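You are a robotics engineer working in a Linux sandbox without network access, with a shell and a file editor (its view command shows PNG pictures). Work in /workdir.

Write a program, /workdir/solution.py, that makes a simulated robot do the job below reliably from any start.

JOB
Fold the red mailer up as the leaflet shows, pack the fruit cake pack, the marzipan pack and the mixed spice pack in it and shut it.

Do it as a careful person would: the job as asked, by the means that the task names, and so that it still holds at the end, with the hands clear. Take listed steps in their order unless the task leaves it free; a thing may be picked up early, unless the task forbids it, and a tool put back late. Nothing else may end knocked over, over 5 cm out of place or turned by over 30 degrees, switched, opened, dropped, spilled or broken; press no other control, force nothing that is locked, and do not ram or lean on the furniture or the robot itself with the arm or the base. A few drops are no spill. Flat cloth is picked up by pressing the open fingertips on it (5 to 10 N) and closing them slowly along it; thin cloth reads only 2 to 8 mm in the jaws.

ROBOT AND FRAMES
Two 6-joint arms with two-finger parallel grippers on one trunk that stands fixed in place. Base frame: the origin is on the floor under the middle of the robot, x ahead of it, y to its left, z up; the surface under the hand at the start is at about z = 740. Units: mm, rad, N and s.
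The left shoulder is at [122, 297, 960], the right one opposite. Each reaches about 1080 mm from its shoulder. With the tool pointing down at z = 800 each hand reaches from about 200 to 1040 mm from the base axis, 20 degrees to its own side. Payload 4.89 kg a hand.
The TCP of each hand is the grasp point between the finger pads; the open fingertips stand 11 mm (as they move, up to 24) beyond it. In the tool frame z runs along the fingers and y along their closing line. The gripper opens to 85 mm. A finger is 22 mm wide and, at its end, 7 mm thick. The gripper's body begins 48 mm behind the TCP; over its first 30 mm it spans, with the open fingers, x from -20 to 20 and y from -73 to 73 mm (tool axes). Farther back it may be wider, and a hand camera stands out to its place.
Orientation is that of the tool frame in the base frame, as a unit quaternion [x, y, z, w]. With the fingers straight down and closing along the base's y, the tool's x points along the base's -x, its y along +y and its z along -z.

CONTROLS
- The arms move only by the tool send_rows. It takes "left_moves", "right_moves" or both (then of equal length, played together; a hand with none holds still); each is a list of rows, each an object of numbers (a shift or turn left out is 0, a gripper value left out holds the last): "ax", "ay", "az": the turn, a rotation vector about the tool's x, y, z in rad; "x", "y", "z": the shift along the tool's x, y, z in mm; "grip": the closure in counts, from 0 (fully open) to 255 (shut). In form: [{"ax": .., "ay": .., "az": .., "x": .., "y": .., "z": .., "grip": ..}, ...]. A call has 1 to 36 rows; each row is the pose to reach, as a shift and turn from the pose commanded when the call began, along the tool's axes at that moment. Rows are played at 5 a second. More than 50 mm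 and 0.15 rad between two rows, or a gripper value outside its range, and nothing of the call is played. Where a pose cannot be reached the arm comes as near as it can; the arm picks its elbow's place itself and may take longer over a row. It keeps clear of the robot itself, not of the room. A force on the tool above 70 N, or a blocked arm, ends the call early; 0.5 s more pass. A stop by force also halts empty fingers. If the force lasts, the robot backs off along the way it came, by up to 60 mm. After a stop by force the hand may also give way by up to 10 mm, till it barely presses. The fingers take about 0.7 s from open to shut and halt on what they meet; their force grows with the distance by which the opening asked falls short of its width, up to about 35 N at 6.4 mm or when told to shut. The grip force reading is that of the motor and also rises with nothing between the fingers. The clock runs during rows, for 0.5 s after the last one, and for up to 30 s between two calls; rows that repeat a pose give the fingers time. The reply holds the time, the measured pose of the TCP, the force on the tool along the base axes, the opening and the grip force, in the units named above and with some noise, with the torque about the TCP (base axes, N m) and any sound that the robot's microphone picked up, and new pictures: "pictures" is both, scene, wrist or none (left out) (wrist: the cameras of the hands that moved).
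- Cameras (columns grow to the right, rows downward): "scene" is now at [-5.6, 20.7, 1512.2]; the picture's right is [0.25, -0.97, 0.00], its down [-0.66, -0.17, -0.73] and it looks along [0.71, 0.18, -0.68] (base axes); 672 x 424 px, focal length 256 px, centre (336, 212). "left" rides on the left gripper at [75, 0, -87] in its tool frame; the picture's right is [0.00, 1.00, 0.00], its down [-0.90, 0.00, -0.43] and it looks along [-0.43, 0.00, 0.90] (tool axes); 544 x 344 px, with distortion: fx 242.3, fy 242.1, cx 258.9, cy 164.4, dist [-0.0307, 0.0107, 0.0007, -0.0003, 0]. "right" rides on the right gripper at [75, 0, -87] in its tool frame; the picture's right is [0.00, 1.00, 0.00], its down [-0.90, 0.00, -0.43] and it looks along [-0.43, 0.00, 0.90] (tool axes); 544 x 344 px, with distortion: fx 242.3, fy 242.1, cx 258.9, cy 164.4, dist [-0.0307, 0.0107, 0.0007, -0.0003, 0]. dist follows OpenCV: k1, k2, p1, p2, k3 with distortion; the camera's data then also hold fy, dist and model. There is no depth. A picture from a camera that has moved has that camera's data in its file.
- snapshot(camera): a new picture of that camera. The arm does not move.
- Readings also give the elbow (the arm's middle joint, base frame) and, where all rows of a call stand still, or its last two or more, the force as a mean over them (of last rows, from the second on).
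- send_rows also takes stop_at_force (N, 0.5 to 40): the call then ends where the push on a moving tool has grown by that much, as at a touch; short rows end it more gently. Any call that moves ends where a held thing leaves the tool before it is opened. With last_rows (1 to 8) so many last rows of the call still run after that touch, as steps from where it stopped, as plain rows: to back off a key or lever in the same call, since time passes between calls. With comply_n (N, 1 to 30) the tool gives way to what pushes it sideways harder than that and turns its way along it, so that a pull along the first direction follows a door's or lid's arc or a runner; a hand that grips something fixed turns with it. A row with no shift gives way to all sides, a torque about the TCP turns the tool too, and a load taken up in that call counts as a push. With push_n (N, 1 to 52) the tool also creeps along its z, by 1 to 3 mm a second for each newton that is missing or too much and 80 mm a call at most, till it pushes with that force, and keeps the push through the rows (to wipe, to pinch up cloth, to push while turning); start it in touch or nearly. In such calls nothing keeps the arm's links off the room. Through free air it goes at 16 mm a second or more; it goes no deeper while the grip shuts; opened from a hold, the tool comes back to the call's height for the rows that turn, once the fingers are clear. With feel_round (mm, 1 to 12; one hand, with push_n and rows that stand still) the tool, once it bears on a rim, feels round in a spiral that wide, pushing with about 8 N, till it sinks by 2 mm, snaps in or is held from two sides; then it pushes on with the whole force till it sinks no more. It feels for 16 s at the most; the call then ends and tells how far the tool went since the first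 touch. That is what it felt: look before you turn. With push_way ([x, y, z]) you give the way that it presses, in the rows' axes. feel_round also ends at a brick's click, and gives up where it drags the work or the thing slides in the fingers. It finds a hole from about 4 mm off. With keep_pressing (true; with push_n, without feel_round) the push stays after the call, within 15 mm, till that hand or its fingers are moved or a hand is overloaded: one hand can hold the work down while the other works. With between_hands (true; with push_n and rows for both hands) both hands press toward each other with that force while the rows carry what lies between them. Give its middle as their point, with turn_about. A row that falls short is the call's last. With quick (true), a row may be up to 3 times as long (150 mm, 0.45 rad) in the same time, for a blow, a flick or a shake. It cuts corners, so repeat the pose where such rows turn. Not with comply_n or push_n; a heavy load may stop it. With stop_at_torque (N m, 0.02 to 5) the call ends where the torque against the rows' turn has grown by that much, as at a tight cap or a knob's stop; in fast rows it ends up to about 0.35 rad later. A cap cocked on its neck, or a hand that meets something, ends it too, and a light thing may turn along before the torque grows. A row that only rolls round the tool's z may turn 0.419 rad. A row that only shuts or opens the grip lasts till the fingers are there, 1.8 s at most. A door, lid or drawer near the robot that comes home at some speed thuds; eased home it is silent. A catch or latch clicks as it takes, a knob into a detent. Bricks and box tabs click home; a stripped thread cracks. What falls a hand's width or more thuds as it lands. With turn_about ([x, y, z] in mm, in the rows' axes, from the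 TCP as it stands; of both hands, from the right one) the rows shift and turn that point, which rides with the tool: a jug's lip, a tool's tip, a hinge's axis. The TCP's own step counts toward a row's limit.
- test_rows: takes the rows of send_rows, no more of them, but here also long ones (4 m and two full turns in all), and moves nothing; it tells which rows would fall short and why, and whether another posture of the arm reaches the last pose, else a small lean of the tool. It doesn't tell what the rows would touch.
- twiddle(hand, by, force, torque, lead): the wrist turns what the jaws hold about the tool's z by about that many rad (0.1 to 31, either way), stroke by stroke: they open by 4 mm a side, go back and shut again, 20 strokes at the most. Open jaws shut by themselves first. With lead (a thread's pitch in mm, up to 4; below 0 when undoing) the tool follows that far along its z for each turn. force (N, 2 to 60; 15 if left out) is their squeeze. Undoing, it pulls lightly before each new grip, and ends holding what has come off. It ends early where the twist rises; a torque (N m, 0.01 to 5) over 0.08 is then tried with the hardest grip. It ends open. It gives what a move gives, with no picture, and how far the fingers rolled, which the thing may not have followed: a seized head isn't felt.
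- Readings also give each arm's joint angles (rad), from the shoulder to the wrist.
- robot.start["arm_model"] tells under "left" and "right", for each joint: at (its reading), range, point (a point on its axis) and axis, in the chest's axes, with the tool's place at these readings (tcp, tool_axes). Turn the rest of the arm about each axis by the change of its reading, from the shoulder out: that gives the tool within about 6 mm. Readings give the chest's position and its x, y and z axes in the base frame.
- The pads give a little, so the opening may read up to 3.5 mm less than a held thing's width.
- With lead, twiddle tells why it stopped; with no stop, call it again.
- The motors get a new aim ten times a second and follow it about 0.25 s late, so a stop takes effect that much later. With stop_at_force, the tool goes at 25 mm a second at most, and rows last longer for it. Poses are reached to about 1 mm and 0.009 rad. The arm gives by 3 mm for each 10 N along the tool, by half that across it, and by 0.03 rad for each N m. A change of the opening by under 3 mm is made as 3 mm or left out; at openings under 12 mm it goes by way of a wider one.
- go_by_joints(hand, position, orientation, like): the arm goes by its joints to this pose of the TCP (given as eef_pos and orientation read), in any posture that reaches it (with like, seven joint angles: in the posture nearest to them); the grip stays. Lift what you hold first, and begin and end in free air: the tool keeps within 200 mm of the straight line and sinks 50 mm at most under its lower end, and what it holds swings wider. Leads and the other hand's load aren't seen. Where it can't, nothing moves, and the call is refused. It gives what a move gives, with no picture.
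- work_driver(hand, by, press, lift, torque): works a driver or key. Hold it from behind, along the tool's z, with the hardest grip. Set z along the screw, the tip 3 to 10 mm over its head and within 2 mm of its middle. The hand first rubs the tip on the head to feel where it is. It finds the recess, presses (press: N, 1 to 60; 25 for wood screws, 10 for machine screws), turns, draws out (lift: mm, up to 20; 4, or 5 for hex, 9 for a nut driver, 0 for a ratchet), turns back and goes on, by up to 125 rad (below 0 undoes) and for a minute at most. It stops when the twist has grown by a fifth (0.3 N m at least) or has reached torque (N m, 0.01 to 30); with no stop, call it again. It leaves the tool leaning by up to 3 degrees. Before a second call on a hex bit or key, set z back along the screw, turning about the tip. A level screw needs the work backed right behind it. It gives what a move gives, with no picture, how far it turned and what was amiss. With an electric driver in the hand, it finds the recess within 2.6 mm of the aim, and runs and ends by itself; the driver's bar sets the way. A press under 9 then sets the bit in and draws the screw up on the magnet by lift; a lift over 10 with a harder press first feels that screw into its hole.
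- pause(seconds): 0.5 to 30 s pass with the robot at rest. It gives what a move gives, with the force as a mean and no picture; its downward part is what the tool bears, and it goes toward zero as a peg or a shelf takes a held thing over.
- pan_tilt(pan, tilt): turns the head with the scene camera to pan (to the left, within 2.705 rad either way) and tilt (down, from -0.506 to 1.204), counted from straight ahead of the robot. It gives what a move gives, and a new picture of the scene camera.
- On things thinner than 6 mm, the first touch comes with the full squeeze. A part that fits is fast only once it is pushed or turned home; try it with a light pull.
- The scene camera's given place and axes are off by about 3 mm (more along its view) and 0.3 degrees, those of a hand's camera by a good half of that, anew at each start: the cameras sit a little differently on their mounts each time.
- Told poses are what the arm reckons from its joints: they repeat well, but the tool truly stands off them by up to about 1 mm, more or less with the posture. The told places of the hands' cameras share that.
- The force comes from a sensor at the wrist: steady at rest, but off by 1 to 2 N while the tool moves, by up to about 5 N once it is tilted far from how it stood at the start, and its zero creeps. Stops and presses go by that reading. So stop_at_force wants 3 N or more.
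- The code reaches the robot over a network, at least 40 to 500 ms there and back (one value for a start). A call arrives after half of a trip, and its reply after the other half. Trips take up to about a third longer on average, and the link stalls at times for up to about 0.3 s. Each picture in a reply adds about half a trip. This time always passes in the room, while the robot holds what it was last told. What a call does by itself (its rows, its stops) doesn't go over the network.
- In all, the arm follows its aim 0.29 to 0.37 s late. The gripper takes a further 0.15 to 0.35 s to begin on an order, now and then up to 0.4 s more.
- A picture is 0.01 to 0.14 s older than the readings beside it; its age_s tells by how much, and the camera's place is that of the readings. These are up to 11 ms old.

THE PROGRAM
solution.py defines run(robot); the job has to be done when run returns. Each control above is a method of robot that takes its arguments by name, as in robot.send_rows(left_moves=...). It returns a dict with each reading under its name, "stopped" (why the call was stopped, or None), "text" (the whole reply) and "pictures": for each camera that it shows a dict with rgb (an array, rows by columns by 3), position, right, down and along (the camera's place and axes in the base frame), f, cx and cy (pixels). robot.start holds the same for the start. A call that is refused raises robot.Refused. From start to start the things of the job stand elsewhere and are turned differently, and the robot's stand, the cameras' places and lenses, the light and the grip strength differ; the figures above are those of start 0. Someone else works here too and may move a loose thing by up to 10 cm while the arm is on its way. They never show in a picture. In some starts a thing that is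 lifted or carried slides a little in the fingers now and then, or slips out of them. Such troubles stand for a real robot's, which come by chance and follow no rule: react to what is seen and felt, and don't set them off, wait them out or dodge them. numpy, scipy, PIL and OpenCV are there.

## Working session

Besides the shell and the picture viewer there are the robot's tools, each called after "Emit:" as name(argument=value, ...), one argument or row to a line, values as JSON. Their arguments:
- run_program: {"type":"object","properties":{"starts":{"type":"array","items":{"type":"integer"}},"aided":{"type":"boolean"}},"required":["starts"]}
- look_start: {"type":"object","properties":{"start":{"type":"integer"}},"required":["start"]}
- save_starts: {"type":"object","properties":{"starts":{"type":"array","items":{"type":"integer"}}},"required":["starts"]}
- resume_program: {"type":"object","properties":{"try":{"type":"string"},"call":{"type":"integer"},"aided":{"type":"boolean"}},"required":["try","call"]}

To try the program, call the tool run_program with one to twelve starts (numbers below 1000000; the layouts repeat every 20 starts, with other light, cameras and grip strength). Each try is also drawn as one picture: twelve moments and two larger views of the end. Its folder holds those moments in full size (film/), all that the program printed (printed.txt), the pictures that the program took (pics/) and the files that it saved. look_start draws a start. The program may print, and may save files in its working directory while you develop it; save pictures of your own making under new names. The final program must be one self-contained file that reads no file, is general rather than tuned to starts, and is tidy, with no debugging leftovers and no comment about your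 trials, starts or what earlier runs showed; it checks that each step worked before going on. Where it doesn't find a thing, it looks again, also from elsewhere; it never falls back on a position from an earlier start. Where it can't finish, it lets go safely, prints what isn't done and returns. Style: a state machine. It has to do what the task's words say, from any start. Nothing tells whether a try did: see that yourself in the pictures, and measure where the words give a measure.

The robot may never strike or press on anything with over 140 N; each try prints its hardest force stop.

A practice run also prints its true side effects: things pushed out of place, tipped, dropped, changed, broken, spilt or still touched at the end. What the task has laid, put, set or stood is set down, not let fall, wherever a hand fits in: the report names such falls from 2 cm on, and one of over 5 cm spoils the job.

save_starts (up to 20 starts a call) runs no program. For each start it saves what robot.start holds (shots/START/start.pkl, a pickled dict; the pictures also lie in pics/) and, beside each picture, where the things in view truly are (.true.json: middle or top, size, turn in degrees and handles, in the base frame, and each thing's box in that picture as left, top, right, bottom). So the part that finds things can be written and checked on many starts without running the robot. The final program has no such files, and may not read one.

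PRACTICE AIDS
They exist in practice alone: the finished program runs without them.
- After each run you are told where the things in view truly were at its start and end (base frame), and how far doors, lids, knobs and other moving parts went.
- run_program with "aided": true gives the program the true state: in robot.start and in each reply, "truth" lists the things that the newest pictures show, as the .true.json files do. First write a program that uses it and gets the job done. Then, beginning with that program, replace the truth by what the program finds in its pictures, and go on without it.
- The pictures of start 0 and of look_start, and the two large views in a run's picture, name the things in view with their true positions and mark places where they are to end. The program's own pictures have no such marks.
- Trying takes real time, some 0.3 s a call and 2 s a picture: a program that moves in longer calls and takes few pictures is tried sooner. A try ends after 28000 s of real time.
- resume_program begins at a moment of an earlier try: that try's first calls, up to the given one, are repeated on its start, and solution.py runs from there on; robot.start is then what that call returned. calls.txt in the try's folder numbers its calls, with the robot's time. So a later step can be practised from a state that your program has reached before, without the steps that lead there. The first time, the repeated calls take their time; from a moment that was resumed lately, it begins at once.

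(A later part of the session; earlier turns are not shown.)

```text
truly, at the start (base frame, mm): red mailer middle [762.0, 316.0, 741.0], turned -56.0 degrees; fruit cake pack middle [695.0, 689.0, 755.0], turned 133.0 degrees; red mailer inside top [765.0, 318.0, 743.0], turned -56.0 degrees; marzipan pack middle [930.0, -14.0, 749.0], turned -88.0 degrees; mixed spice pack middle [661.0, -1.0, 750.0], turned -169.0 degrees; red mailer left inner wall middle [658.0, 471.0, 741.0], turned to 0.0 degrees (shut 90.0, open 0.0); red mailer left wall top middle [675.0, 444.0, 741.0], turned to 0.0 degrees (shut 90.0, open 0.0); red mailer left outer wall middle [694.0, 418.0, 741.0], turned to -0.0 degrees (shut 90.0, open 0.0); red mailer left front ear middle [625.0, 364.0, 741.0], turned to -0.0 degrees (shut 90.0, open 0.0); red mailer left back ear middle [769.0, 461.0, 741.0], turned to 0.0 degrees (shut 90.0, open 0.0); red mailer left lid wing middle [850.0, 500.0, 741.0], turned to 0.0 degrees (shut 90.0, open 0.0); red mailer front wall middle [689.0, 267.0, 741.0], turned to 0.0 degrees (shut 90.0, open 0.0); red mailer back wall middle [835.0, 365.0, 741.0], turned to -0.0 degrees (shut 90.0, open 0.0); red mailer right front ear middle [755.0, 171.0, 741.0], turned to -0.0 degrees (shut 90.0, open 0.0); red mailer lid middle [907.0, 414.0, 741.0], turned to -0.0 degrees (shut 90.0, open 0.0)
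truly, at the end (base frame, mm): red mailer left wall top middle [675.0, 231.0, 799.0], turned to 92.6 degrees (shut 90.0, open 0.0); red mailer right wall top middle [709.0, 54.0, 799.0], turned to 92.1 degrees (shut 90.0, open 0.0); red mailer left outer wall middle [674.0, 235.0, 771.0], turned to 89.5 degrees (shut 90.0, open 0.0); red mailer right outer wall middle [710.0, 51.0, 771.0], turned to 89.5 degrees (shut 90.0, open 0.0); red mailer left lid wing middle [677.0, 224.0, 776.0], turned to 88.9 degrees (shut 90.0, open 0.0); red mailer right lid wing middle [708.0, 62.0, 776.0], turned to 89.8 degrees (shut 90.0, open 0.0); red mailer left inner wall middle [676.0, 228.0, 771.0], turned to 86.7 degrees (shut 90.0, open 0.0); red mailer right inner wall middle [709.0, 58.0, 771.0], turned to 87.2 degrees (shut 90.0, open 0.0); red mailer lid middle [693.0, 143.0, 797.0], turned to 91.4 degrees (shut 90.0, open 0.0); red mailer back wall middle [750.0, 154.0, 771.0], turned to 90.9 degrees (shut 90.0, open 0.0); red mailer front wall middle [634.0, 131.0, 770.0], turned to 89.4 degrees (shut 90.0, open 0.0)
truly, parts that move: red mailer left inner wall turns from 90 (shut) to 0 (open) degrees: 0 at the start, 0 to 129.4 on the way, 86.7 at the end; red mailer left wall top turns from 90 (shut) to 0 (open) degrees: 0 at the start, 0 to 94.4 on the way, 92.6 at the end; red mailer left outer wall turns from 90 (shut) to 0 (open) degrees: -0 at the start, -0 to 95.6 on the way, 89.5 at the end; red mailer left front ear turns from 90 (shut) to 0 (open) degrees: -0 at the start, -29.9 to 162 on the way, 89.5 at the end; red mailer left back ear turns from 90 (shut) to 0 (open) degrees: 0 at the start, -11.6 to 160.3 on the way, 89.5 at the end; red mailer left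 lid wing turns from 90 (shut) to 0 (open) degrees: 0 at the start, 0 to 152.5 on the way, 88.9 at the end; red mailer front wall turns from 90 (shut) to 0 (open) degrees: 0 at the start, 0 to 147.5 on the way, 89.4 at the end; red mailer back wall turns from 90 (shut) to 0 (open) degrees: -0 at the start, -0 to 140.3 on the way, 90.9 at the end
The mailer is folded, packed and shut.

start 143: the program ran to its end; ended at 944 s after 316 calls; force stops 0; side effects: none; picture: runs/064_start143/film.png
truly, at the start (base frame, mm): red mailer middle [741.0, 312.0, 741.0], turned -70.0 degrees; fruit cake pack middle [850.0, 771.0, 755.0], turned -26.0 degrees; red mailer inside top [745.0, 313.0, 743.0], turned -70.0 degrees; marzipan pack middle [705.0, -71.0, 749.0], turned -158.0 degrees; mixed spice pack middle [764.0, 38.0, 750.0], turned -70.0 degrees; red mailer left front ear middle [620.0, 391.0, 741.0], turned to -0.0 degrees (shut 90.0, open 0.0); red mailer left inner wall middle [678.0, 487.0, 741.0], turned to 0.0 degrees (shut 90.0, open 0.0); red mailer left wall top middle [688.0, 457.0, 741.0], turned to 0.0 degrees (shut 90.0, open 0.0); red mailer left outer wall middle [699.0, 427.0, 741.0], turned to -0.0 degrees (shut 90.0, open 0.0); red mailer front wall middle [659.0, 282.0, 741.0], turned to 0.0 degrees (shut 90.0, open 0.0); red mailer left back ear middle [783.0, 450.0, 741.0], turned to 0.0 degrees (shut 90.0, open 0.0); red mailer back wall middle [824.0, 342.0, 741.0], turned to -0.0 degrees (shut 90.0, open 0.0); red mailer right front ear middle [699.0, 173.0, 741.0], turned to -0.0 degrees (shut 90.0, open 0.0); red mailer left lid wing middle [871.0, 469.0, 741.0], turned to 0.0 degrees (shut 90.0, open 0.0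); red mailer right outer wall middle [783.0, 197.0, 741.0], turned to -0.0 degrees (shut 90.0, open 0.0); red mailer right wall top middle [794.0, 166.0, 741.0], turned to 0.0 degrees (shut 90.0, open 0.0)
truly, at the end (base frame, mm): red mailer left wall top middle [663.0, 230.0, 799.0], turned to 92.6 degrees (shut 90.0, open 0.0); red mailer right wall top middle [697.0, 53.0, 799.0], turned to 92.3 degrees (shut 90.0, open 0.0); red mailer left outer wall middle [663.0, 233.0, 771.0], turned to 89.5 degrees (shut 90.0, open 0.0); red mailer left lid wing middle [665.0, 222.0, 776.0], turned to 89.0 degrees (shut 90.0, open 0.0); red mailer right outer wall middle [698.0, 49.0, 771.0], turned to 89.5 degrees (shut 90.0, open 0.0); red mailer left inner wall middle [664.0, 226.0, 771.0], turned to 86.7 degrees (shut 90.0, open 0.0); red mailer right lid wing middle [696.0, 60.0, 776.0], turned to 89.2 degrees (shut 90.0, open 0.0); red mailer right inner wall middle [697.0, 56.0, 771.0], turned to 87.0 degrees (shut 90.0, open 0.0); red mailer lid middle [681.0, 141.0, 797.0], turned to 91.5 degrees (shut 90.0, open 0.0); red mailer back wall middle [738.0, 152.0, 771.0], turned to 90.9 degrees (shut 90.0, open 0.0); red mailer front wall middle [622.0, 130.0, 770.0], turned to 89.4 degrees (shut 90.0, open 0.0)
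truly, parts that move: red mailer left front ear turns from 90 (shut) to 0 (open) degrees: -0 at the start, -30.2 to 163.3 on the way, 89.5 at the end; red mailer left inner wall turns from 90 (shut) to 0 (open) degrees: 0 at the start, 0 to 130.3 on the way, 86.7 at the end; red mailer left wall top turns from 90 (shut) to 0 (open) degrees: 0 at the start, -0.1 to 94.7 on the way, 92.6 at the end; red mailer left outer wall turns from 90 (shut) to 0 (open) degrees: -0 at the start, -0 to 98.6 on the way, 89.5 at the end; red mailer front wall turns from 90 (shut) to 0 (open) degrees: 0 at the start, 0 to 147.6 on the way, 89.4 at the end; red mailer left back ear turns from 90 (shut) to 0 (open) degrees: 0 at the start, -11.4 to 162.8 on the way, 89.5 at the end; red mailer back wall turns from 90 (shut) to 0 (open) degrees: -0 at the start, -0 to 140.2 on the way, 90.9 at the end; red mailer right front ear turns from 90 (shut) to 0 (open) degrees: -0 at the start, -30.2 to 156.3 on the way, 89.5 at the end
Setback in making room round the mailer: the marzipan pack is not in the fingers
The mailer is folded, packed and shut.

start 146: the program ran to its end; ended at 956 s after 306 calls; force stops 0; side effects: none; picture: runs/064_start146/film.png
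truly, at the start (base frame, mm): red mailer middle [747.0, 296.0, 741.0], turned -58.0 degrees; fruit cake pack middle [741.0, 609.0, 755.0], turned 31.0 degrees; red mailer inside top [751.0, 298.0, 743.0], turned -58.0 degrees; marzipan pack middle [695.0, 4.0, 749.0], turned -84.0 degrees; mixed spice pack middle [1021.0, 125.0, 750.0], turned 134.0 degrees; red mailer left inner wall middle [649.0, 455.0, 741.0], turned to 0.0 degrees (shut 90.0, open 0.0); red mailer left front ear middle [612.0, 349.0, 741.0], turned to -0.0 degrees (shut 90.0, open 0.0); red mailer left wall top middle [666.0, 428.0, 741.0], turned to 0.0 degrees (shut 90.0, open 0.0); red mailer right front ear middle [735.0, 152.0, 741.0], turned to -0.0 degrees (shut 90.0, open 0.0); red mailer left outer wall middle [683.0, 400.0, 741.0], turned to -0.0 degrees (shut 90.0, open 0.0); red mailer front wall middle [673.0, 250.0, 741.0], turned to 0.0 degrees (shut 90.0, open 0.0); red mailer left back ear middle [760.0, 441.0, 741.0], turned to 0.0 degrees (shut 90.0, open 0.0); red mailer right inner wall middle [846.0, 138.0, 741.0], turned to 0.0 degrees (shut 90.0, open 0.0); red mailer right wall top middle [829.0, 165.0, 741.0], turned to 0.0 degrees (shut 90.0, open 0.0); red mailer right outer wall middle [812.0, 192.0, 741.0], turned to -0.0 degrees (shut 90.0, open 0.0); red mailer back wall middle [822.0, 343.0, 741.0], turned to -0.0 degrees (shut 90.0, open 0.0)
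truly, at the end (base frame, mm): red mailer left wall top middle [675.0, 232.0, 799.0], turned to 92.5 degrees (shut 90.0, open 0.0); red mailer right wall top middle [710.0, 54.0, 799.0], turned to 92.5 degrees (shut 90.0, open 0.0); red mailer left outer wall middle [675.0, 235.0, 771.0], turned to 89.5 degrees (shut 90.0, open 0.0); red mailer left lid wing middle [677.0, 224.0, 776.0], turned to 89.3 degrees (shut 90.0, open 0.0); red mailer right outer wall middle [711.0, 51.0, 771.0], turned to 89.5 degrees (shut 90.0, open 0.0); red mailer right lid wing middle [709.0, 62.0, 776.0], turned to 89.5 degrees (shut 90.0, open 0.0); red mailer left inner wall middle [676.0, 228.0, 771.0], turned to 86.8 degrees (shut 90.0, open 0.0); red mailer right inner wall middle [709.0, 58.0, 771.0], turned to 86.8 degrees (shut 90.0, open 0.0); red mailer lid middle [693.0, 143.0, 797.0], turned to 91.5 degrees (shut 90.0, open 0.0); red mailer back wall middle [750.0, 154.0, 771.0], turned to 90.8 degrees (shut 90.0, open 0.0); red mailer front wall middle [634.0, 132.0, 770.0], turned to 89.4 degrees (shut 90.0, open 0.0)
truly, parts that move: red mailer left inner wall turns from 90 (shut) to 0 (open) degrees: 0 at the start, 0 to 130.1 on the way, 86.8 at the end; red mailer left front ear turns from 90 (shut) to 0 (open) degrees: -0 at the start, -30.4 to 162.7 on the way, 89.5 at the end; red mailer left wall top turns from 90 (shut) to 0 (open) degrees: 0 at the start, 0 to 94.6 on the way, 92.5 at the end; red mailer right front ear turns from 90 (shut) to 0 (open) degrees: -0 at the start, -30.4 to 156.6 on the way, 89.5 at the end; red mailer left outer wall turns from 90 (shut) to 0 (open) degrees: -0 at the start, -0 to 96.3 on the way, 89.5 at the end; red mailer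 front wall turns from 90 (shut) to 0 (open) degrees: 0 at the start, 0 to 147.6 on the way, 89.4 at the end; red mailer left back ear turns from 90 (shut) to 0 (open) degrees: 0 at the start, -11.3 to 160.1 on the way, 89.5 at the end; red mailer right inner wall turns from 90 (shut) to 0 (open) degrees: 0 at the start, 0 to 132.3 on the way, 86.8 at the end
The mailer is folded, packed and shut.

start 147: the program ran to its end; ended at 965 s after 310 calls; force stops 0; side effects: none; picture: runs/064_start147/film.png
truly, at the start (base frame, mm): red mailer middle [723.0, 275.0, 741.0], turned -156.0 degrees; fruit cake pack middle [933.0, 521.0, 755.0], turned 163.0 degrees; red mailer inside top [725.0, 272.0, 743.0], turned -156.0 degrees; marzipan pack middle [487.0, 111.0, 749.0], turned 3.0 degrees; mixed spice pack middle [635.0, -28.0, 750.0], turned -24.0 degrees; red mailer right lid wing middle [701.0, 73.0, 741.0], turned to 0.0 degrees (shut 90.0, open 0.0); red mailer right back ear middle [653.0, 149.0, 741.0], turned to 0.0 degrees (shut 90.0, open 0.0); red mailer right front ear middle [582.0, 307.0, 741.0], turned to -0.0 degrees (shut 90.0, open 0.0); red mailer right inner wall middle [553.0, 199.0, 741.0], turned to 0.0 degrees (shut 90.0, open 0.0); red mailer right wall top middle [582.0, 212.0, 741.0], turned to 0.0 degrees (shut 90.0, open 0.0); red mailer tuck flap middle [828.0, 41.0, 741.0], turned to -0.0 degrees (shut 90.0, open 0.0); red mailer lid middle [795.0, 116.0, 741.0], turned to -0.0 degrees (shut 90.0, open 0.0); red mailer right outer wall middle [611.0, 225.0, 741.0], turned to -0.0 degrees (shut 90.0, open 0.0); red mailer front wall middle [687.0, 355.0, 741.0], turned to 0.0 degrees (shut 90.0, open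 0.0); red mailer back wall middle [759.0, 195.0, 741.0], turned to -0.0 degrees (shut 90.0, open 0.0)
truly, at the end (base frame, mm): red mailer left wall top middle [642.0, 268.0, 799.0], turned to 91.9 degrees (shut 90.0, open 0.0); red mailer right wall top middle [676.0, 90.0, 799.0], turned to 91.6 degrees (shut 90.0, open 0.0); red mailer left outer wall middle [641.0, 271.0, 771.0], turned to 89.5 degrees (shut 90.0, open 0.0); red mailer left lid wing middle [644.0, 259.0, 776.0], turned to 90.2 degrees (shut 90.0, open 0.0); red mailer right outer wall middle [677.0, 87.0, 771.0], turned to 89.5 degrees (shut 90.0, open 0.0); red mailer left inner wall middle [643.0, 264.0, 771.0], turned to 87.4 degrees (shut 90.0, open 0.0); red mailer right lid wing middle [675.0, 98.0, 776.0], turned to 89.2 degrees (shut 90.0, open 0.0); red mailer right inner wall middle [675.0, 94.0, 771.0], turned to 87.7 degrees (shut 90.0, open 0.0); red mailer lid middle [660.0, 179.0, 797.0], turned to 91.5 degrees (shut 90.0, open 0.0); red mailer back wall middle [717.0, 190.0, 771.0], turned to 90.8 degrees (shut 90.0, open 0.0); red mailer front wall middle [601.0, 168.0, 770.0], turned to 89.5 degrees (shut 90.0, open 0.0); mailer leaflet middle [1073.0, -10.0, 873.0], turned -133.0 degrees
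truly, parts that move: red mailer right lid wing turns from 90 (shut) to 0 (open) degrees: 0 at the start, 0 to 153.5 on the way, 89.2 at the end; red mailer right back ear turns from 90 (shut) to 0 (open) degrees: 0 at the start, -10.7 to 157.4 on the way, 89.5 at the end; red mailer right front ear turns from 90 (shut) to 0 (open) degrees: -0 at the start, -45.6 to 155.3 on the way, 89.5 at the end; red mailer right inner wall turns from 90 (shut) to 0 (open) degrees: 0 at the start, 0 to 130.9 on the way, 87.7 at the end; red mailer right wall top turns from 90 (shut) to 0 (open) degrees: 0 at the start, 0 to 94.1 on the way, 91.6 at the end; red mailer tuck flap turns from 90 (shut) to 0 (open) degrees: -0 at the start, -0 to 110.3 on the way, 88.1 at the end; red mailer lid turns from 90 (shut) to 0 (open) degrees: -0 at the start, -52.4 to 91.5 on the way, 91.5 at the end; red mailer right outer wall turns from 90 (shut) to 0 (open) degrees: -0 at the start, -0.1 to 94.8 on the way, 89.5 at the end
Setback in packing: stopped in row 3 (right hand): the held thing left the tool; the commanded pose is now the measured one
The mailer is folded, packed and shut.

start 154: the program ran to its end; ended at 1039 s after 313 calls; force stops 0; side effects: none; picture: runs/064_start154/film.png
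truly, at the start (base frame, mm): red mailer middle [819.0, 316.0, 741.0], turned -151.0 degrees; fruit cake pack middle [909.0, 534.0, 755.0], turned -121.0 degrees; red mailer inside top [821.0, 312.0, 743.0], turned -151.0 degrees; marzipan pack middle [589.0, 142.0, 749.0], turned 91.0 degrees; mixed spice pack middle [695.0, 70.0, 750.0], turned -174.0 degrees; red mailer right front ear middle [676.0, 336.0, 741.0], turned to -0.0 degrees (shut 90.0, open 0.0); red mailer front wall middle [777.0, 393.0, 741.0], turned to 0.0 degrees (shut 90.0, open 0.0); red mailer right inner wall middle [655.0, 226.0, 741.0], turned to 0.0 degrees (shut 90.0, open 0.0); red mailer right lid wing middle [812.0, 112.0, 741.0], turned to 0.0 degrees (shut 90.0, open 0.0); red mailer right wall top middle [683.0, 241.0, 741.0], turned to 0.0 degrees (shut 90.0, open 0.0); red mailer right outer wall middle [712.0, 257.0, 741.0], turned to -0.0 degrees (shut 90.0, open 0.0); red mailer right back ear middle [759.0, 184.0, 741.0], turned to 0.0 degrees (shut 90.0, open 0.0)
truly, at the end (base frame, mm): red mailer right wall top middle [668.0, 94.0, 799.0], turned to 91.8 degrees (shut 90.0, open 0.0); red mailer left wall top middle [633.0, 271.0, 799.0], turned to 92.7 degrees (shut 90.0, open 0.0); red mailer right outer wall middle [669.0, 90.0, 771.0], turned to 89.5 degrees (shut 90.0, open 0.0); red mailer left outer wall middle [632.0, 274.0, 771.0], turned to 89.5 degrees (shut 90.0, open 0.0); red mailer right lid wing middle [667.0, 102.0, 776.0], turned to 90.2 degrees (shut 90.0, open 0.0); red mailer left lid wing middle [635.0, 263.0, 776.0], turned to 88.9 degrees (shut 90.0, open 0.0); red mailer right inner wall middle [667.0, 97.0, 771.0], turned to 87.5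 degrees (shut 90.0, open 0.0); red mailer left inner wall middle [634.0, 267.0, 771.0], turned to 86.6 degrees (shut 90.0, open 0.0); red mailer lid middle [651.0, 182.0, 797.0], turned to 91.4 degrees (shut 90.0, open 0.0); red mailer front wall middle [592.0, 170.0, 770.0], turned to 89.4 degrees (shut 90.0, open 0.0); red mailer back wall middle [708.0, 194.0, 771.0], turned to 90.9 degrees (shut 90.0, open 0.0); mailer leaflet middle [1076.0, -15.0, 873.0], turned -135.0 degrees
truly, parts that move: red mailer right front ear turns from 90 (shut) to 0 (open) degrees: -0 at the start, -27.9 to 159.9 on the way, 89.5 at the end; red mailer front wall turns from 90 (shut) to 0 (open) degrees: 0 at the start, 0 to 147 on the way, 89.4 at the end; red mailer right inner wall turns from 90 (shut) to 0 (open) degrees: 0 at the start, 0 to 133.1 on the way, 87.5 at the end; red mailer right lid wing turns from 90 (shut) to 0 (open) degrees: 0 at the start, 0 to 154.6 on the way, 90.2 at the end; red mailer right wall top turns from 90 (shut) to 0 (open) degrees: 0 at the start, 0 to 93.8 on the way, 91.8 at the end; red mailer right outer wall turns from 90 (shut) to 0 (open) degrees: -0 at the start, -0 to 97.9 on the way, 89.5 at the end; red mailer right back ear turns from 90 (shut) to 0 (open) degrees: 0 at the start, -12.8 to 157.5 on the way, 89.5 at the end; red mailer lid turns from 90 (shut) to 0 (open) degrees: -0 at the start, -54 to 91.5 on the way, 91.4 at the end
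The mailer is folded, packed and shut.

start 157: the program ran to its end; ended at 984 s after 302 calls; force stops 0; side effects: none; picture: runs/064_start157/film.png
truly, at the start (base frame, mm): red mailer middle [780.0, 336.0, 741.0], turned 151.0 degrees; fruit cake pack middle [736.0, 669.0, 755.0], turned -105.0 degrees; red mailer inside top [778.0, 332.0, 743.0], turned 151.0 degrees; marzipan pack middle [913.0, -13.0, 749.0], turned 43.0 degrees; mixed spice pack middle [751.0, 20.0, 750.0], turned -161.0 degrees; red mailer right inner wall middle [616.0, 426.0, 741.0], turned to 0.0 degrees (shut 90.0, open 0.0); red mailer tuck flap middle [656.0, 110.0, 741.0], turned to -0.0 degrees (shut 90.0, open 0.0); red mailer right wall top middle [644.0, 410.0, 741.0], turned to 0.0 degrees (shut 90.0, open 0.0); red mailer right outer wall middle [672.0, 395.0, 741.0], turned to -0.0 degrees (shut 90.0, open 0.0); red mailer right front ear middle [720.0, 468.0, 741.0], turned to -0.0 degrees (shut 90.0, open 0.0); red mailer lid middle [695.0, 183.0, 741.0], turned to -0.0 degrees (shut 90.0, open 0.0); red mailer right lid wing middle [604.0, 232.0, 741.0], turned to 0.0 degrees (shut 90.0, open 0.0); red mailer right back ear middle [636.0, 316.0, 741.0], turned to 0.0 degrees (shut 90.0, open 0.0); red mailer left lid wing middle [785.0, 132.0, 741.0], turned to 0.0 degrees (shut 90.0, open 0.0); red mailer front wall middle [822.0, 412.0, 741.0], turned to 0.0 degrees (shut 90.0, open 0.0); red mailer back wall middle [737.0, 258.0, 741.0], turned to -0.0 degrees (shut 90.0, open 0.0)
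truly, at the end (base frame, mm): red mailer left wall top middle [673.0, 233.0, 799.0], turned to 92.4 degrees (shut 90.0, open 0.0); red mailer right wall top middle [711.0, 57.0, 799.0], turned to 91.1 degrees (shut 90.0, open 0.0); red mailer left outer wall middle [672.0, 237.0, 771.0], turned to 89.5 degrees (shut 90.0, open 0.0); red mailer left lid wing middle [675.0, 226.0, 776.0], turned to 89.4 degrees (shut 90.0, open 0.0); red mailer right outer wall middle [712.0, 54.0, 771.0], turned to 89.5 degrees (shut 90.0, open 0.0); red mailer right lid wing middle [710.0, 65.0, 776.0], turned to 90.7 degrees (shut 90.0, open 0.0); red mailer left inner wall middle [674.0, 230.0, 771.0], turned to 86.9 degrees (shut 90.0, open 0.0); red mailer right inner wall middle [711.0, 61.0, 771.0], turned to 88.2 degrees (shut 90.0, open 0.0); red mailer lid middle [693.0, 145.0, 797.0], turned to 91.5 degrees (shut 90.0, open 0.0); red mailer back wall middle [749.0, 158.0, 771.0], turned to 90.8 degrees (shut 90.0, open 0.0); red mailer front wall middle [634.0, 133.0, 770.0], turned to 89.4 degrees (shut 90.0, open 0.0)
truly, parts that move: red mailer right inner wall turns from 90 (shut) to 0 (open) degrees: 0 at the start, 0 to 132.8 on the way, 88.2 at the end; red mailer tuck flap turns from 90 (shut) to 0 (open) degrees: -0 at the start, -0 to 113.8 on the way, 88 at the end; red mailer right wall top turns from 90 (shut) to 0 (open) degrees: 0 at the start, 0 to 93.3 on the way, 91.1 at the end; red mailer right outer wall turns from 90 (shut) to 0 (open) degrees: -0 at the start, -0.2 to 97.9 on the way, 89.5 at the end; red mailer right front ear turns from 90 (shut) to 0 (open) degrees: -0 at the start, -34.3 to 157.7 on the way, 89.5 at the end; red mailer lid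 turns from 90 (shut) to 0 (open) degrees: -0 at the start, -53.8 to 91.5 on the way, 91.5 at the end; red mailer right lid wing turns from 90 (shut) to 0 (open) degrees: 0 at the start, 0 to 155.7 on the way, 90.7 at the end; red mailer right back ear turns from 90 (shut) to 0 (open) degrees: 0 at the start, -14.8 to 159.4 on the way, 89.5 at the end
The mailer is folded, packed and shut.
```

```bash
cd /workdir; cat runs/064_start133/printed.txt; cut -c1-230 runs/064_start133/calls.txt | head -100; ls runs/064_start133/pics | tr '\n' ' '
```

```text
Stopped because the fruit cake pack cannot be moved to a free place. Not done: making room round the mailer, drawing the mailer within reach, folding the front wall, moving the mailer to the work spot, folding the back wall, turning the mailer to the front, folding the ears, raising the outer walls, locking the inner walls, folding the lid's wings and tuck flap, packing, shutting the lid.
1 5.2 s send_rows
2 12.2 s send_rows
3 17.3 s send_rows
4 19.1 s send_rows
5 21.3 s send_rows
6 23.9 s send_rows
7 25.4 s send_rows
8 28.2 s send_rows
9 30.8 s send_rows
10 32.9 s send_rows
11 34.7 s send_rows
12 40.3 s send_rows
13 46.0 s send_rows
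14 50.3 s send_rows
15 52.0 s send_rows
16 54.3 s send_rows
17 57.0 s send_rows
18 58.6 s send_rows
19 62.4 s send_rows
20 65.2 s send_rows
21 67.4 s send_rows
22 69.1 s send_rows
23 78.2 s send_rows
24 80.4 s send_rows
25 86.2 s send_rows
26 92.3 s send_rows
27 94.2 s send_rows
28 96.0 s send_rows
29 98.2 s send_rows
30 101.2 s send_rows
31 102.7 s send_rows
32 106.1 s send_rows
33 108.6 s send_rows
34 110.8 s send_rows
35 112.5 s send_rows
36 119.1 s send_rows
37 124.2 s send_rows
38 125.6 s send_rows
39 128.4 s send_rows
40 135.6 s send_rows
41 137.8 s send_rows
42 139.5 s send_rows
43 140.7 s send_rows
44 142.8 s send_rows
45 145.6 s send_rows
46 147.7 s send_rows
47 149.9 s send_rows
48 152.0 s send_rows
49 153.4 s send_rows
50 157.1 s send_rows
51 161.9 s pause
52 164.3 s send_rows
53 165.8 s send_rows
54 167.3 s send_rows
55 174.2 s send_rows
56 176.2 s send_rows
57 182.1 s send_rows
58 187.9 s send_rows
59 189.5 s send_rows
60 191.7 s send_rows
61 194.4 s send_rows
62 197.2 s send_rows
63 198.9 s send_rows
64 200.5 s send_rows
65 206.3 s send_rows
66 212.0 s send_rows
67 218.0 s send_rows
68 219.5 s send_rows
69 221.8 s send_rows
70 224.5 s send_rows
71 227.3 s send_rows
72 229.0 s send_rows
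73 230.6 s send_rows
74 236.4 s send_rows
75 242.1 s send_rows
76 247.9 s send_rows
77 249.5 s send_rows
78 251.7 s send_rows
79 254.2 s send_rows
80 257.0 s send_rows
81 258.7 s send_rows
82 260.2 s send_rows
83 266.0 s send_rows
84 271.5 s send_rows
85 276.0 s send_rows
000_left.json 000_left.png 000_right.json 000_right.png 000_scene.json 000_scene.png 001_left.json 001_left.png 001_right.json 001_right.png 001_scene.json 001_scene.png 004_left.json 004_left.png 016_left.json 016_left.png 016_right.json 016_right.png 016_scene.json 016_scene.png 019_left.json 019_left.png 033_left.json 033_left.png 033_right.json 033_right.png 033_scene.json 033_scene.png 038_left.json 038_left.png 050_left.json 050_left.png 050_right.json 050_right.png 050_scene.json 050_scene.png 054_left.json 054_left.png 054_scene.json 054_scene.png 076_left.json 076_left.png 076_right.json 076_right.png 076_scene.json 076_scene.png 078_left.json 078_left.png 087_left.json 087_left.png 087_right.json 087_right.png 087_scene.json 087_scene.png 089_left.json 089_left.png 098_left.json 098_left.png 098_right.json 098_right.png 098_scene.json 098_scene.png 100_left.json 100_left.png 108_left.json 108_left.png 108_right.json 108_right.png 108_scene.json 108_scene.png 
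```

View /workdir/runs/064_start133/film.png

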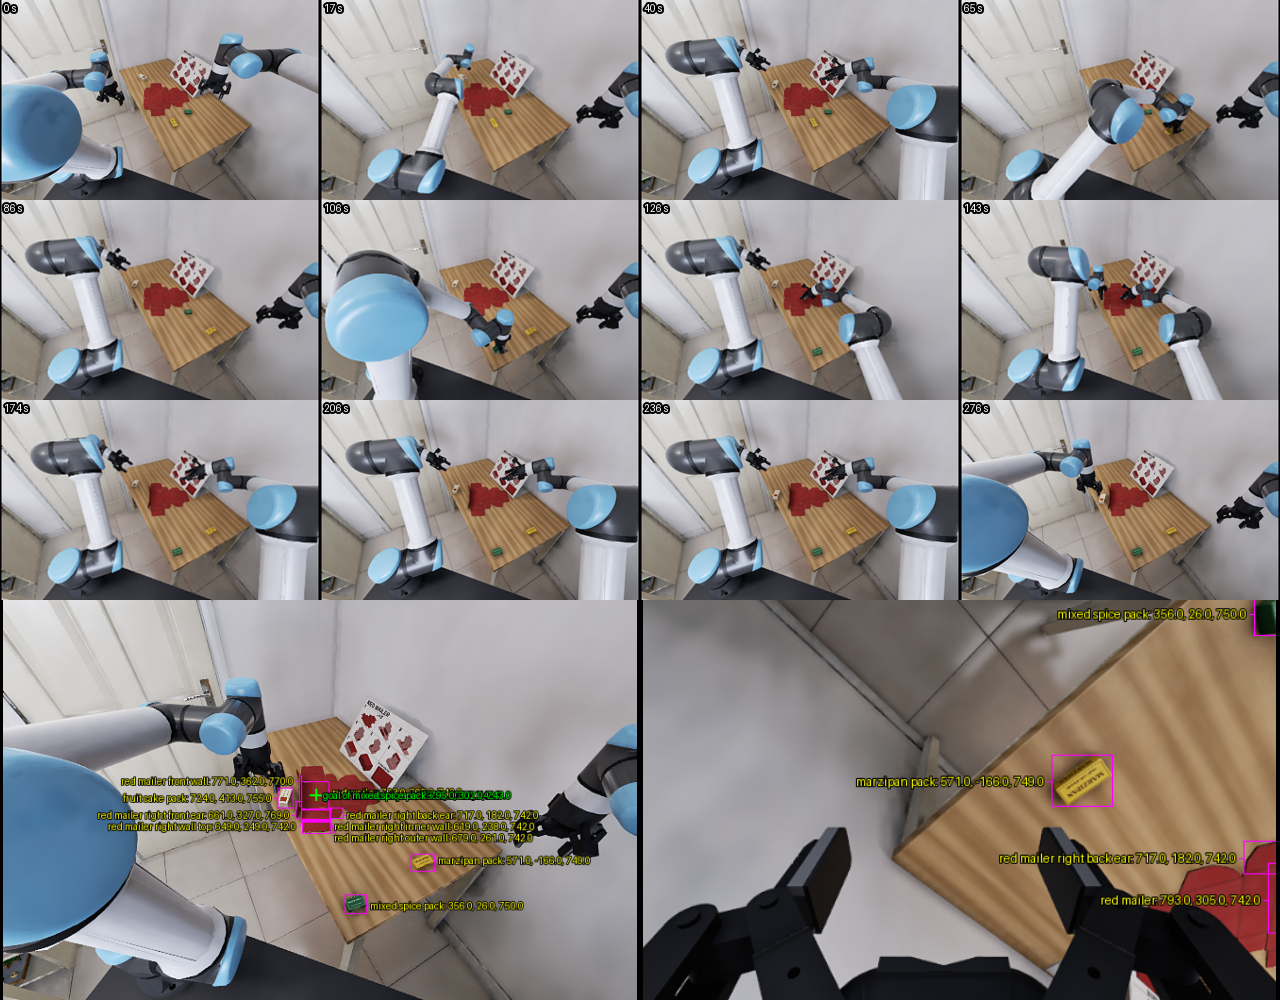

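Emit:
save_starts(
  starts=[133],
)

```text
shots/133: start.pkl, pics/000_scene.true.json, pics/000_right.true.json, pics/000_left.true.json
```

```bash
cd /workdir; cat src/c_see.py; cat dev/rr.py
```

```text
CELL = 5.0
PLAN_ORIGIN = vec(100.0, -700.0)
PLAN = PLAN_ORIGIN + CELL * np.stack(np.meshgrid(np.arange(290), np.arange(390), indexing="ij"), axis=-1)


def ramp(values, low, high):
    return np.clip((values - low) / (high - low), 0.0, 1.0).astype(np.float32)


def sample(image, pixels):
    return cv2.remap(image, pixels.astype(np.float32), None, cv2.INTER_LINEAR)


def disc(radius):
    return cv2.getStructuringElement(cv2.MORPH_ELLIPSE, (2 * radius + 1, 2 * radius + 1))


def paint(canvas, polygons):
    for polygon in polygons:
        cv2.fillConvexPoly(canvas, np.round(polygon * 16).astype(np.int32), 1, cv2.LINE_8, 4)
    return canvas


def footprint(polygons):
    """The cells of the plan that lie under these polygons."""
    return paint(np.zeros(PLAN.shape[:2], np.uint8), [((p[:, :2] - PLAN_ORIGIN) / CELL)[:, ::-1] for p in polygons])


def room(cells):
    """For each cell of the plan, how far it is to the nearest one that is not among these."""
    return np.minimum(cv2.distanceTransform(cells.astype(np.uint8), cv2.DIST_L2, 5), 1000) * CELL


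def distance_to(point):
    return np.linalg.norm(PLAN - point[:2], axis=-1)


def lookup(plan, points):
    index = np.round((np.asarray(points)[..., :2] - PLAN_ORIGIN) / CELL).astype(int)
    index = np.clip(index, 0, np.array(plan.shape) - 1)
    return plan[index[..., 0], index[..., 1]]


def blobs(cells, least, most=np.inf):
    """The connected patches of the plan with an area in that range, largest first."""
    count, labels, stats, _ = cv2.connectedComponentsWithStats(cells.astype(np.uint8), connectivity=4)
    areas = stats[:, cv2.CC_STAT_AREA] * CELL ** 2
    return [labels == i for i in sorted(range(1, count), key=lambda i: -areas[i]) if least <= areas[i] <= most]


class View:
    """A picture with its camera, sorted by colour. Colours are judged against the wood of the table."""

    def __init__(self, picture):
        self.position = np.array(picture["position"], float)
        self.axes = np.array([picture[name] for name in ("right", "down", "along")], float)
        self.focal = vec(picture["f"], picture.get("fy") or picture["f"])
        self.middle = vec(picture["cx"], picture["cy"])
        self.radial = list(picture.get("dist", (0.0, 0.0)))[:2]
        image = cv2.GaussianBlur(np.asarray(picture["rgb"], np.float32), (0, 0), 0.6) + 4
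        self.shape, light = image.shape[:2], image.max(axis=2)
        green, blue = np.log(image[..., 1] / image[..., 0]), np.log(image[..., 2] / image[..., 1])
        wood = (abs(green + 0.37) < 0.23) & (abs(blue + 0.66) < 0.33) & (light > 70)
        green -= np.median(green[wood]) if wood.sum() > 500 else -0.29
        blue -= np.median(blue[wood]) if wood.sum() > 500 else -0.43
        red = ramp(green, -0.22, -0.58)
        greenish, cool = ramp(green - 0.6 * blue, 0.06, 0.2), ramp(green + blue, 0.25, 0.45)
        spice, marzipan = greenish * cool, greenish * (1 - cool) * (1 - red)
        dark = light < 0.33 * np.percentile(light, 70)
        robot = (dark & (red < 0.5) & (spice < 0.5)) | (green + blue > 1.05)
        robot = cv2.dilate(cv2.morphologyEx(robot.astype(np.uint8), cv2.MORPH_OPEN, disc(2)), disc(2))
        pale = ramp(green + blue, 0.1, 0.32) * (1 - spice) * (1 - robot)
        fruit = ramp(green, -0.1, -0.25) * ramp(green - blue, -0.75, -0.55) * ~dark
        self.layers = {
            "robot": robot.astype(np.float32), "red": red, "pale": pale,
            "wood": ((abs(green) < 0.2) & (abs(blue + 0.03) < 0.2) & (robot == 0)).astype(np.float32),
            CAKE: np.maximum(pale, cv2.morphologyEx(fruit, cv2.MORPH_OPEN, disc(2))), MARZIPAN: marzipan, SPICE: spice}
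        for name in PACK_SIZES:
            solid = cv2.morphologyEx(self.layers[name], cv2.MORPH_OPEN, disc(1))
            self.layers[name] = cv2.morphologyEx(solid, cv2.MORPH_CLOSE, disc(3))

    def project(self, points):
        local = (points - self.position) @ self.axes.T
        flat = local[..., :2] / np.maximum(local[..., 2:], 20.0)
        square = np.minimum((flat ** 2).sum(axis=-1, keepdims=True), 2.0)
        return self.middle + self.focal * flat * (1 + self.radial[0] * square + self.radial[1] * square ** 2)

    def hiding(self, cells):
        """The same view, in which all but the wood counts as hidden where it is seen against these cells of the plan."""
        rows, columns = np.indices(self.shape)
        flat = (np.dstack([columns, rows]) - self.middle) / self.focal
        square = (flat ** 2).sum(axis=-1, keepdims=True)
        rays = np.dstack([flat / (1 + self.radial[0] * square + self.radial[1] * square ** 2), rows * 0 + 1]) @ self.axes
        ground = self.position + rays * (TABLE - self.position[2]) / np.minimum(rays[..., 2:], -0.01)
        hidden = lookup(cells, ground) * (1 - self.layers["wood"])
        view = copy.copy(self)
        view.layers = {name: layer * (1 - hidden) for name, layer in self.layers.items()}
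        view.layers["robot"] += hidden
        return view

    def plan(self, layer, height):
        """A layer of the picture, laid out on the plan as if all of it were at that height."""
        points = np.dstack([PLAN, np.full(PLAN.shape[:2], height)])
        return sample(self.layers[layer], self.project(points)) > 0.5

    def faces(self, sheets):
        """The corners in the picture of those sides of the sheets that are turned to the camera."""
        lifts = np.array([normal * np.sign(normal @ (self.position - corners[0])) for corners, normal in sheets])
        sizes = [len(corners) for corners, _ in sheets]
        return self.project(np.vstack([corners for corners, _ in sheets]) + np.repeat(lifts, sizes, axis=0))


class Outline:
    """Fits a thing made of flat sheets to the outline that its colour makes in some views.

    `sheets` gives, for a vector of values, each sheet's corners and its half thickness as a vector.
    """

    def __init__(self, views, layer, sheets, values, spread):
        self.views, self.layer, self.sheets = views, layer, sheets
        self.expected, self.values, self.spread = np.array(values, float), np.array(values, float), np.array(spread, float)
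        self.gains = [view.layers[layer] - (1 - view.layers[layer]) * (1 - view.layers["robot"]) for view in views]
        parts = [corners for corners, _ in sheets(self.values)]
        self.breaks = np.cumsum([len(corners) for corners in parts])[:-1]
        marks = []
        for index, (corners, start) in enumerate(zip(parts, [0, *self.breaks])):
            for i, k in zip(range(len(corners)), np.roll(range(len(corners)), -1)):
                count = max(1, int(np.linalg.norm(corners[k] - corners[i]) / 6))
                marks += [(index, start + i, start + k, (n + 0.5) / count) for n in range(count)]
        *ends, self.share = np.array(marks).T
        self.owner, self.first, self.second = np.array(ends, int)
        self.support = 0.0

    def _cover(self, view, pixels):
        return paint(np.zeros(view.shape, np.uint8), np.split(np.clip(pixels, -2000, 2000), self.breaks))

    def overlap(self, values):
        """The area, in mm squared, that shows the thing's colour where the thing would be, less that which does not."""
        sheets = self.sheets(values)
        total = 0.0
        for view, gain in zip(self.views, self.gains):
            cover = self._cover(view, view.faces(sheets))
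            scale = min(2.5, np.linalg.norm(sheets[0][0][0] - view.position) / view.focal[0])
            total += cv2.mean(gain, cover)[0] * cv2.countNonZero(cover) * scale ** 2
        return total - 40 * np.sum(((values - self.expected) / self.spread) ** 2)

    def contrast(self):
        """How much more of the thing's colour there is inside the outline than round it, from 0 to 1."""
        sheets, shown, seen = self.sheets(self.values), np.zeros(2), np.zeros(2)
        for view in self.views:
            cover = self._cover(view, view.faces(sheets))
            for index, part in enumerate((cover, cv2.dilate(cover, disc(9)) - cv2.dilate(cover, disc(2)))):
                colours = view.layers[self.layer][(part > 0) & (view.layers["robot"] == 0)]
                shown[index], seen[index] = shown[index] + colours.sum(), seen[index] + len(colours)
        return -np.diff(shown / np.maximum(seen, 60))[0]

    def choose(self, index, options):
        candidates = np.tile(self.values, (len(options) + 1, 1))
        candidates[1:, index] = options
        self.values = max(candidates, key=self.overlap)

    def climb(self, steps):
        """Changes one value at a time, by these steps, for as long as the overlap grows."""
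        best = self.overlap(self.values)
        for _ in range(12):
            before = best
            for step in np.vstack([np.diag(steps), -np.diag(steps)]):
                score = self.overlap(self.values + step) if step.any() else best
                if score > best:
                    best, self.values = score, self.values + step
            if best == before:
                break

    def _marks(self, pixels):
        return pixels[self.first] + (pixels[self.second] - pixels[self.first]) * self.share[:, None]

    def _edges(self, view, pixels, reach):
        """For the marks on the outline: which have an edge of the colour near them, its direction and its distance."""
        marks, along = self._marks(pixels), pixels[self.second] - pixels[self.first]
        normals = along[:, ::-1] * (1, -1) / (np.linalg.norm(along, axis=1, keepdims=True) + 1e-9)
        middles = np.array([part.mean(axis=0) for part in np.split(pixels, self.breaks)])
        normals *= np.sign(((marks - middles[self.owner]) * normals).sum(axis=1, keepdims=True))
        beyond = marks[:, None] + normals[:, None] * vec(2.0, 4.0)[:, None]
        outer = ((sample(self._cover(view, pixels).astype(np.float32), beyond).max(axis=1) < 0.5)
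                 & np.all((marks > 4) & (marks < np.array(view.shape[::-1]) - 5), axis=1))
        offsets = np.arange(-reach - 2, reach + 2.1, 0.5)
        line = marks[:, None] + normals[:, None] * offsets[:, None]
        colour, robot = (sample(view.layers[name], line) for name in (self.layer, "robot"))
        within, inside, outside, clear = colour[:, :-7], colour[:, 3:-4], colour[:, 4:-3], colour[:, 7:]
        edge = (within > 0.5) & (inside >= 0.5) & (outside < 0.5) & (clear < 0.5) & (robot[:, 7:] < 0.3)
        places = np.where(edge, offsets[3:-4] + 0.5 * (inside - 0.5) / np.maximum(inside - outside, 1e-6), np.inf)
        distance = places[np.arange(len(marks)), np.abs(places).argmin(axis=1)]
        found = outer & np.isfinite(distance)
        return found, normals[found], distance[found], np.sum(outer & (robot.max(axis=1) < 0.3) | found)

    def refine(self, reaches=(10, 8, 6, 4, 3, 3)):
        """Draws the outline onto the edges.

        Each picture may shift a little, as its camera's place is not exact, and the colour may spread or shrink in it.
        """
        count = len(self.values)
        shifts = np.zeros((len(self.views), 3))
        for reach in reaches:
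            versions = [self.sheets(self.values + step) for step in np.vstack([np.zeros(count), 0.2 * np.eye(count)])]
            doubt = np.r_[self.spread, np.tile((0.4, 0.4, 0.7), len(shifts))]
            matrix = np.diag(doubt ** -2.0)
            pull = np.r_[self.expected - self.values, -shifts.ravel()] / doubt ** 2
            close = wanted = 0
            for index, view in enumerate(self.views):
                pixels = [view.faces(sheets) + shifts[index, :2] for sheets in versions]
                found, normals, distance, visible = self._edges(view, pixels[0], reach)
                distance -= shifts[index, 2]
                slopes = np.zeros((len(distance), len(doubt)))
                for k, moved in enumerate(pixels[1:]):
                    slopes[:, k] = (self._marks(moved - pixels[0])[found] * normals).sum(axis=1) / 0.2
                slopes[:, count + 3 * index:count + 3 * index + 3] = np.c_[normals, np.ones(len(normals))]
                weights = 1 / (1 + (3 * distance / reach) ** 2)
                matrix += slopes.T @ (slopes * weights[:, None])
                pull += slopes.T @ (weights * distance)
                close, wanted = close + np.sum(np.abs(distance) < 2), wanted + visible
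            change = np.linalg.solve(matrix, pull)
            self.values, shifts = self.values + change[:count], shifts + change[count:].reshape(-1, 3)
            self.support = close / max(wanted, 0.1 * len(self.share))


def fit_mailer(views, guess, creases=(), doubtful=(), anywhere=False):
    """The mailer as the views show it, and the share of its outline that they bear out.

    The `creases` are measured near the guess, the `doubtful` ones over their whole range.
    """
    names = [*doubtful, *(name for name in creases if name not in doubtful)]

    def mailer(values):
        return guess.placed((*values[:2], guess.centre[2]), values[2]).folded(dict(zip(names, values[3:])))

    spread = [60, 60, 40] + [30 if name in doubtful else 10 for name in names]
    outline = Outline(views, "red", lambda values: mailer(values).sheets(),
                      [*guess.centre[:2], guess.yaw, *(guess.folds[name] for name in names)], spread)
    for size in (32, 12) if anywhere else (12,):
        outline.climb([size, size, size / 2.5] + [0] * len(names))
    for _ in range(2 if doubtful else 1):    # a flap that is seen edge on only shows once the rest is in place
        for index, name in list(enumerate(doubtful, 3)) * 2:
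            outline.choose(index, np.arange(-50, 95, 10) if name == "lid" else np.arange(-30, 115, 10))
        outline.climb([5, 5, 2] + [6] * len(names))
        outline.refine()
    return mailer(outline.values), outline.support


def find_blank(views):
    """The flat mailer, wherever it lies, and the share of its outline that the views bear out."""
    patches = [patch for view in views for patch in blobs(view.plan("red", TABLE), 30000)]
    if not patches:
        return None, 0.0
    patch = max(patches, key=np.sum)
    middle = vec(*PLAN[patch].mean(axis=0), TABLE)
    candidates = [Mailer(middle - 55 * heading(yaw + 90), yaw) for yaw in range(-180, 180, 6)]
    best = max(candidates, key=lambda box: np.sum(footprint(box.corners()) & patch))
    return fit_mailer(views, best, anywhere=True)


def find_pack(views, name, area, height=TABLE, likely=None):
    """The pack of that name, if the views show it standing on that part of the plan at that height."""
    length, width, tall = PACK_SIZES[name]
    leads = [PLAN[patch].mean(axis=0) for view in views
             for patch in blobs(view.plan(name, height + tall / 2) & area, 0.4 * length * width, 3.2 * length * width)[:3]]
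    best, best_score = None, 0.0
    for lead in leads if likely is None else [*leads, likely[:2]]:
        outline = Outline(views, name, lambda values: Pack(name, (*values[:2], height), values[2]).sheets(),
                          [*lead, 0.0], [30, 30, 1000])
        outline.choose(2, np.arange(-90, 90, 15))
        outline.climb([4, 4, 6])
        outline.refine((6, 5, 4, 4))
        score = min(outline.support - 0.4, outline.contrast() - 0.35)
        if score > best_score:
            best, best_score = Pack(name, (*outline.values[:2], height), outline.values[2]), score
    return best


class Table:
    """The table top on the plan: how far each cell is from its edge, and from the leaflet that stands on it."""

    def __init__(self, views):
        bare = np.any([view.plan("wood", TABLE) for view in views], axis=0)
        bare = cv2.morphologyEx(bare.astype(np.uint8), cv2.MORPH_OPEN, disc(3))
        patches = blobs(bare, 30000)
        if not patches:
            raise Trouble("the table is not in sight")
        hull = cv2.convexHull(PLAN[np.any(patches, axis=0)].astype(np.float32))[:, 0]
        self.inside = room(footprint([hull]))
        middle, (first, second), angle = cv2.minAreaRect(hull)
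        self.back = heading(angle + 90 * (second < first))[:2]
        self.back *= np.sign(self.back @ middle)
        self.depth = (hull @ self.back).max()
        pale = np.any([view.plan("pale", TABLE) for view in views], axis=0) & (bare == 0) & (self.inside > 30)
        self.clear = room(footprint(self.leaflet(cv2.morphologyEx(pale.astype(np.uint8), cv2.MORPH_CLOSE, disc(2)))) == 0)

    def front(self, patch):
        """How far back the near edge of a patch runs, leaving aside what juts out from it."""
        depth, across = PLAN[patch] @ self.back, np.round(PLAN[patch] @ (self.back[::-1] * (1, -1)) / CELL)
        return np.percentile([depth[across == strip].min() for strip in np.unique(across)], 30)

    def leaflet(self, pale):
        """The outline, if there is one, of the largest pale patch and of those in line with it."""
        pieces = blobs(pale, 5000)
        if not blobs(pale, 12000):
            return []
        line = self.front(pieces[0])
        cells = np.any([piece for piece in pieces if abs(self.front(piece) - line) < 30], axis=0)
        return [cv2.convexHull(PLAN[cells & (PLAN @ self.back > line - 20)].astype(np.float32))[:, 0]]
"""Replay helpers for runs made with dev/dbg.py."""
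import sys,glob,json,os,re,pickle,zlib,time
for _f in sorted(glob.glob('/workdir/src/*.py')): exec(compile(open(_f).read(),_f,'exec'))
_l=open('/workdir/dev/look.py').read().split('\n',1)[1]; exec(_l)
def looks(run):
    """call number -> list of picture files"""
    d=f'/workdir/runs/{run}'; G={}
    for f in sorted(glob.glob(d+'/pics/*.png')): G.setdefault(int(os.path.basename(f).split('_')[0]),[]).append(f)
    L=open(d+'/trace.txt').read().split('\n'); calls=[0]
    for a,b in zip(L,L[1:]):
        if a[:1].isdigit() and (' pics' in a or b.startswith('   ') and not any(' pics' in x for x in L[:6])): calls.append(int(a.split()[0]))
    ks=sorted(G)
    if len(ks)==len(calls)-1: calls=calls[1:]
    assert len(ks)==len(calls),(run,len(ks),len(calls))
    return {c:G[k] for c,k in zip(calls,ks)}
def truths(run):
    """call number -> poses of packs and mailer as the trace has them"""
    out={}; now={}
    for l in open(f'/workdir/runs/{run}/trace.txt'):
        if l[:1].isdigit():
            for k,v in re.findall(r'(cake|marz|spic|mail)\(([-\d ]+)\)',l): now[k]=[float(x) for x in v.split()]
            out[int(l.split()[0])]=dict(now)
    return out
def fit(run,n):
    c,y,f,springy,exp,T,fresh=pickle.load(open(f'/workdir/runs/{run}/fit_{n}.pkl','rb')); m=T['red mailer']
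    true=Mailer(vec(*m['centre'][:2],740),m['yaw'],{k[11:]:t['now'] for k,t in T.items() if 'now' in t and 'mailer' in k})
    packs={k:Pack(k,vec(*T[k]['centre'])-UP*PACK_SIZES[k][2]/2,T[k]['yaw']) for k in PACK_SIZES if k in T}
    return Mailer(c,y,f),springy,exp,true,packs,fresh
```

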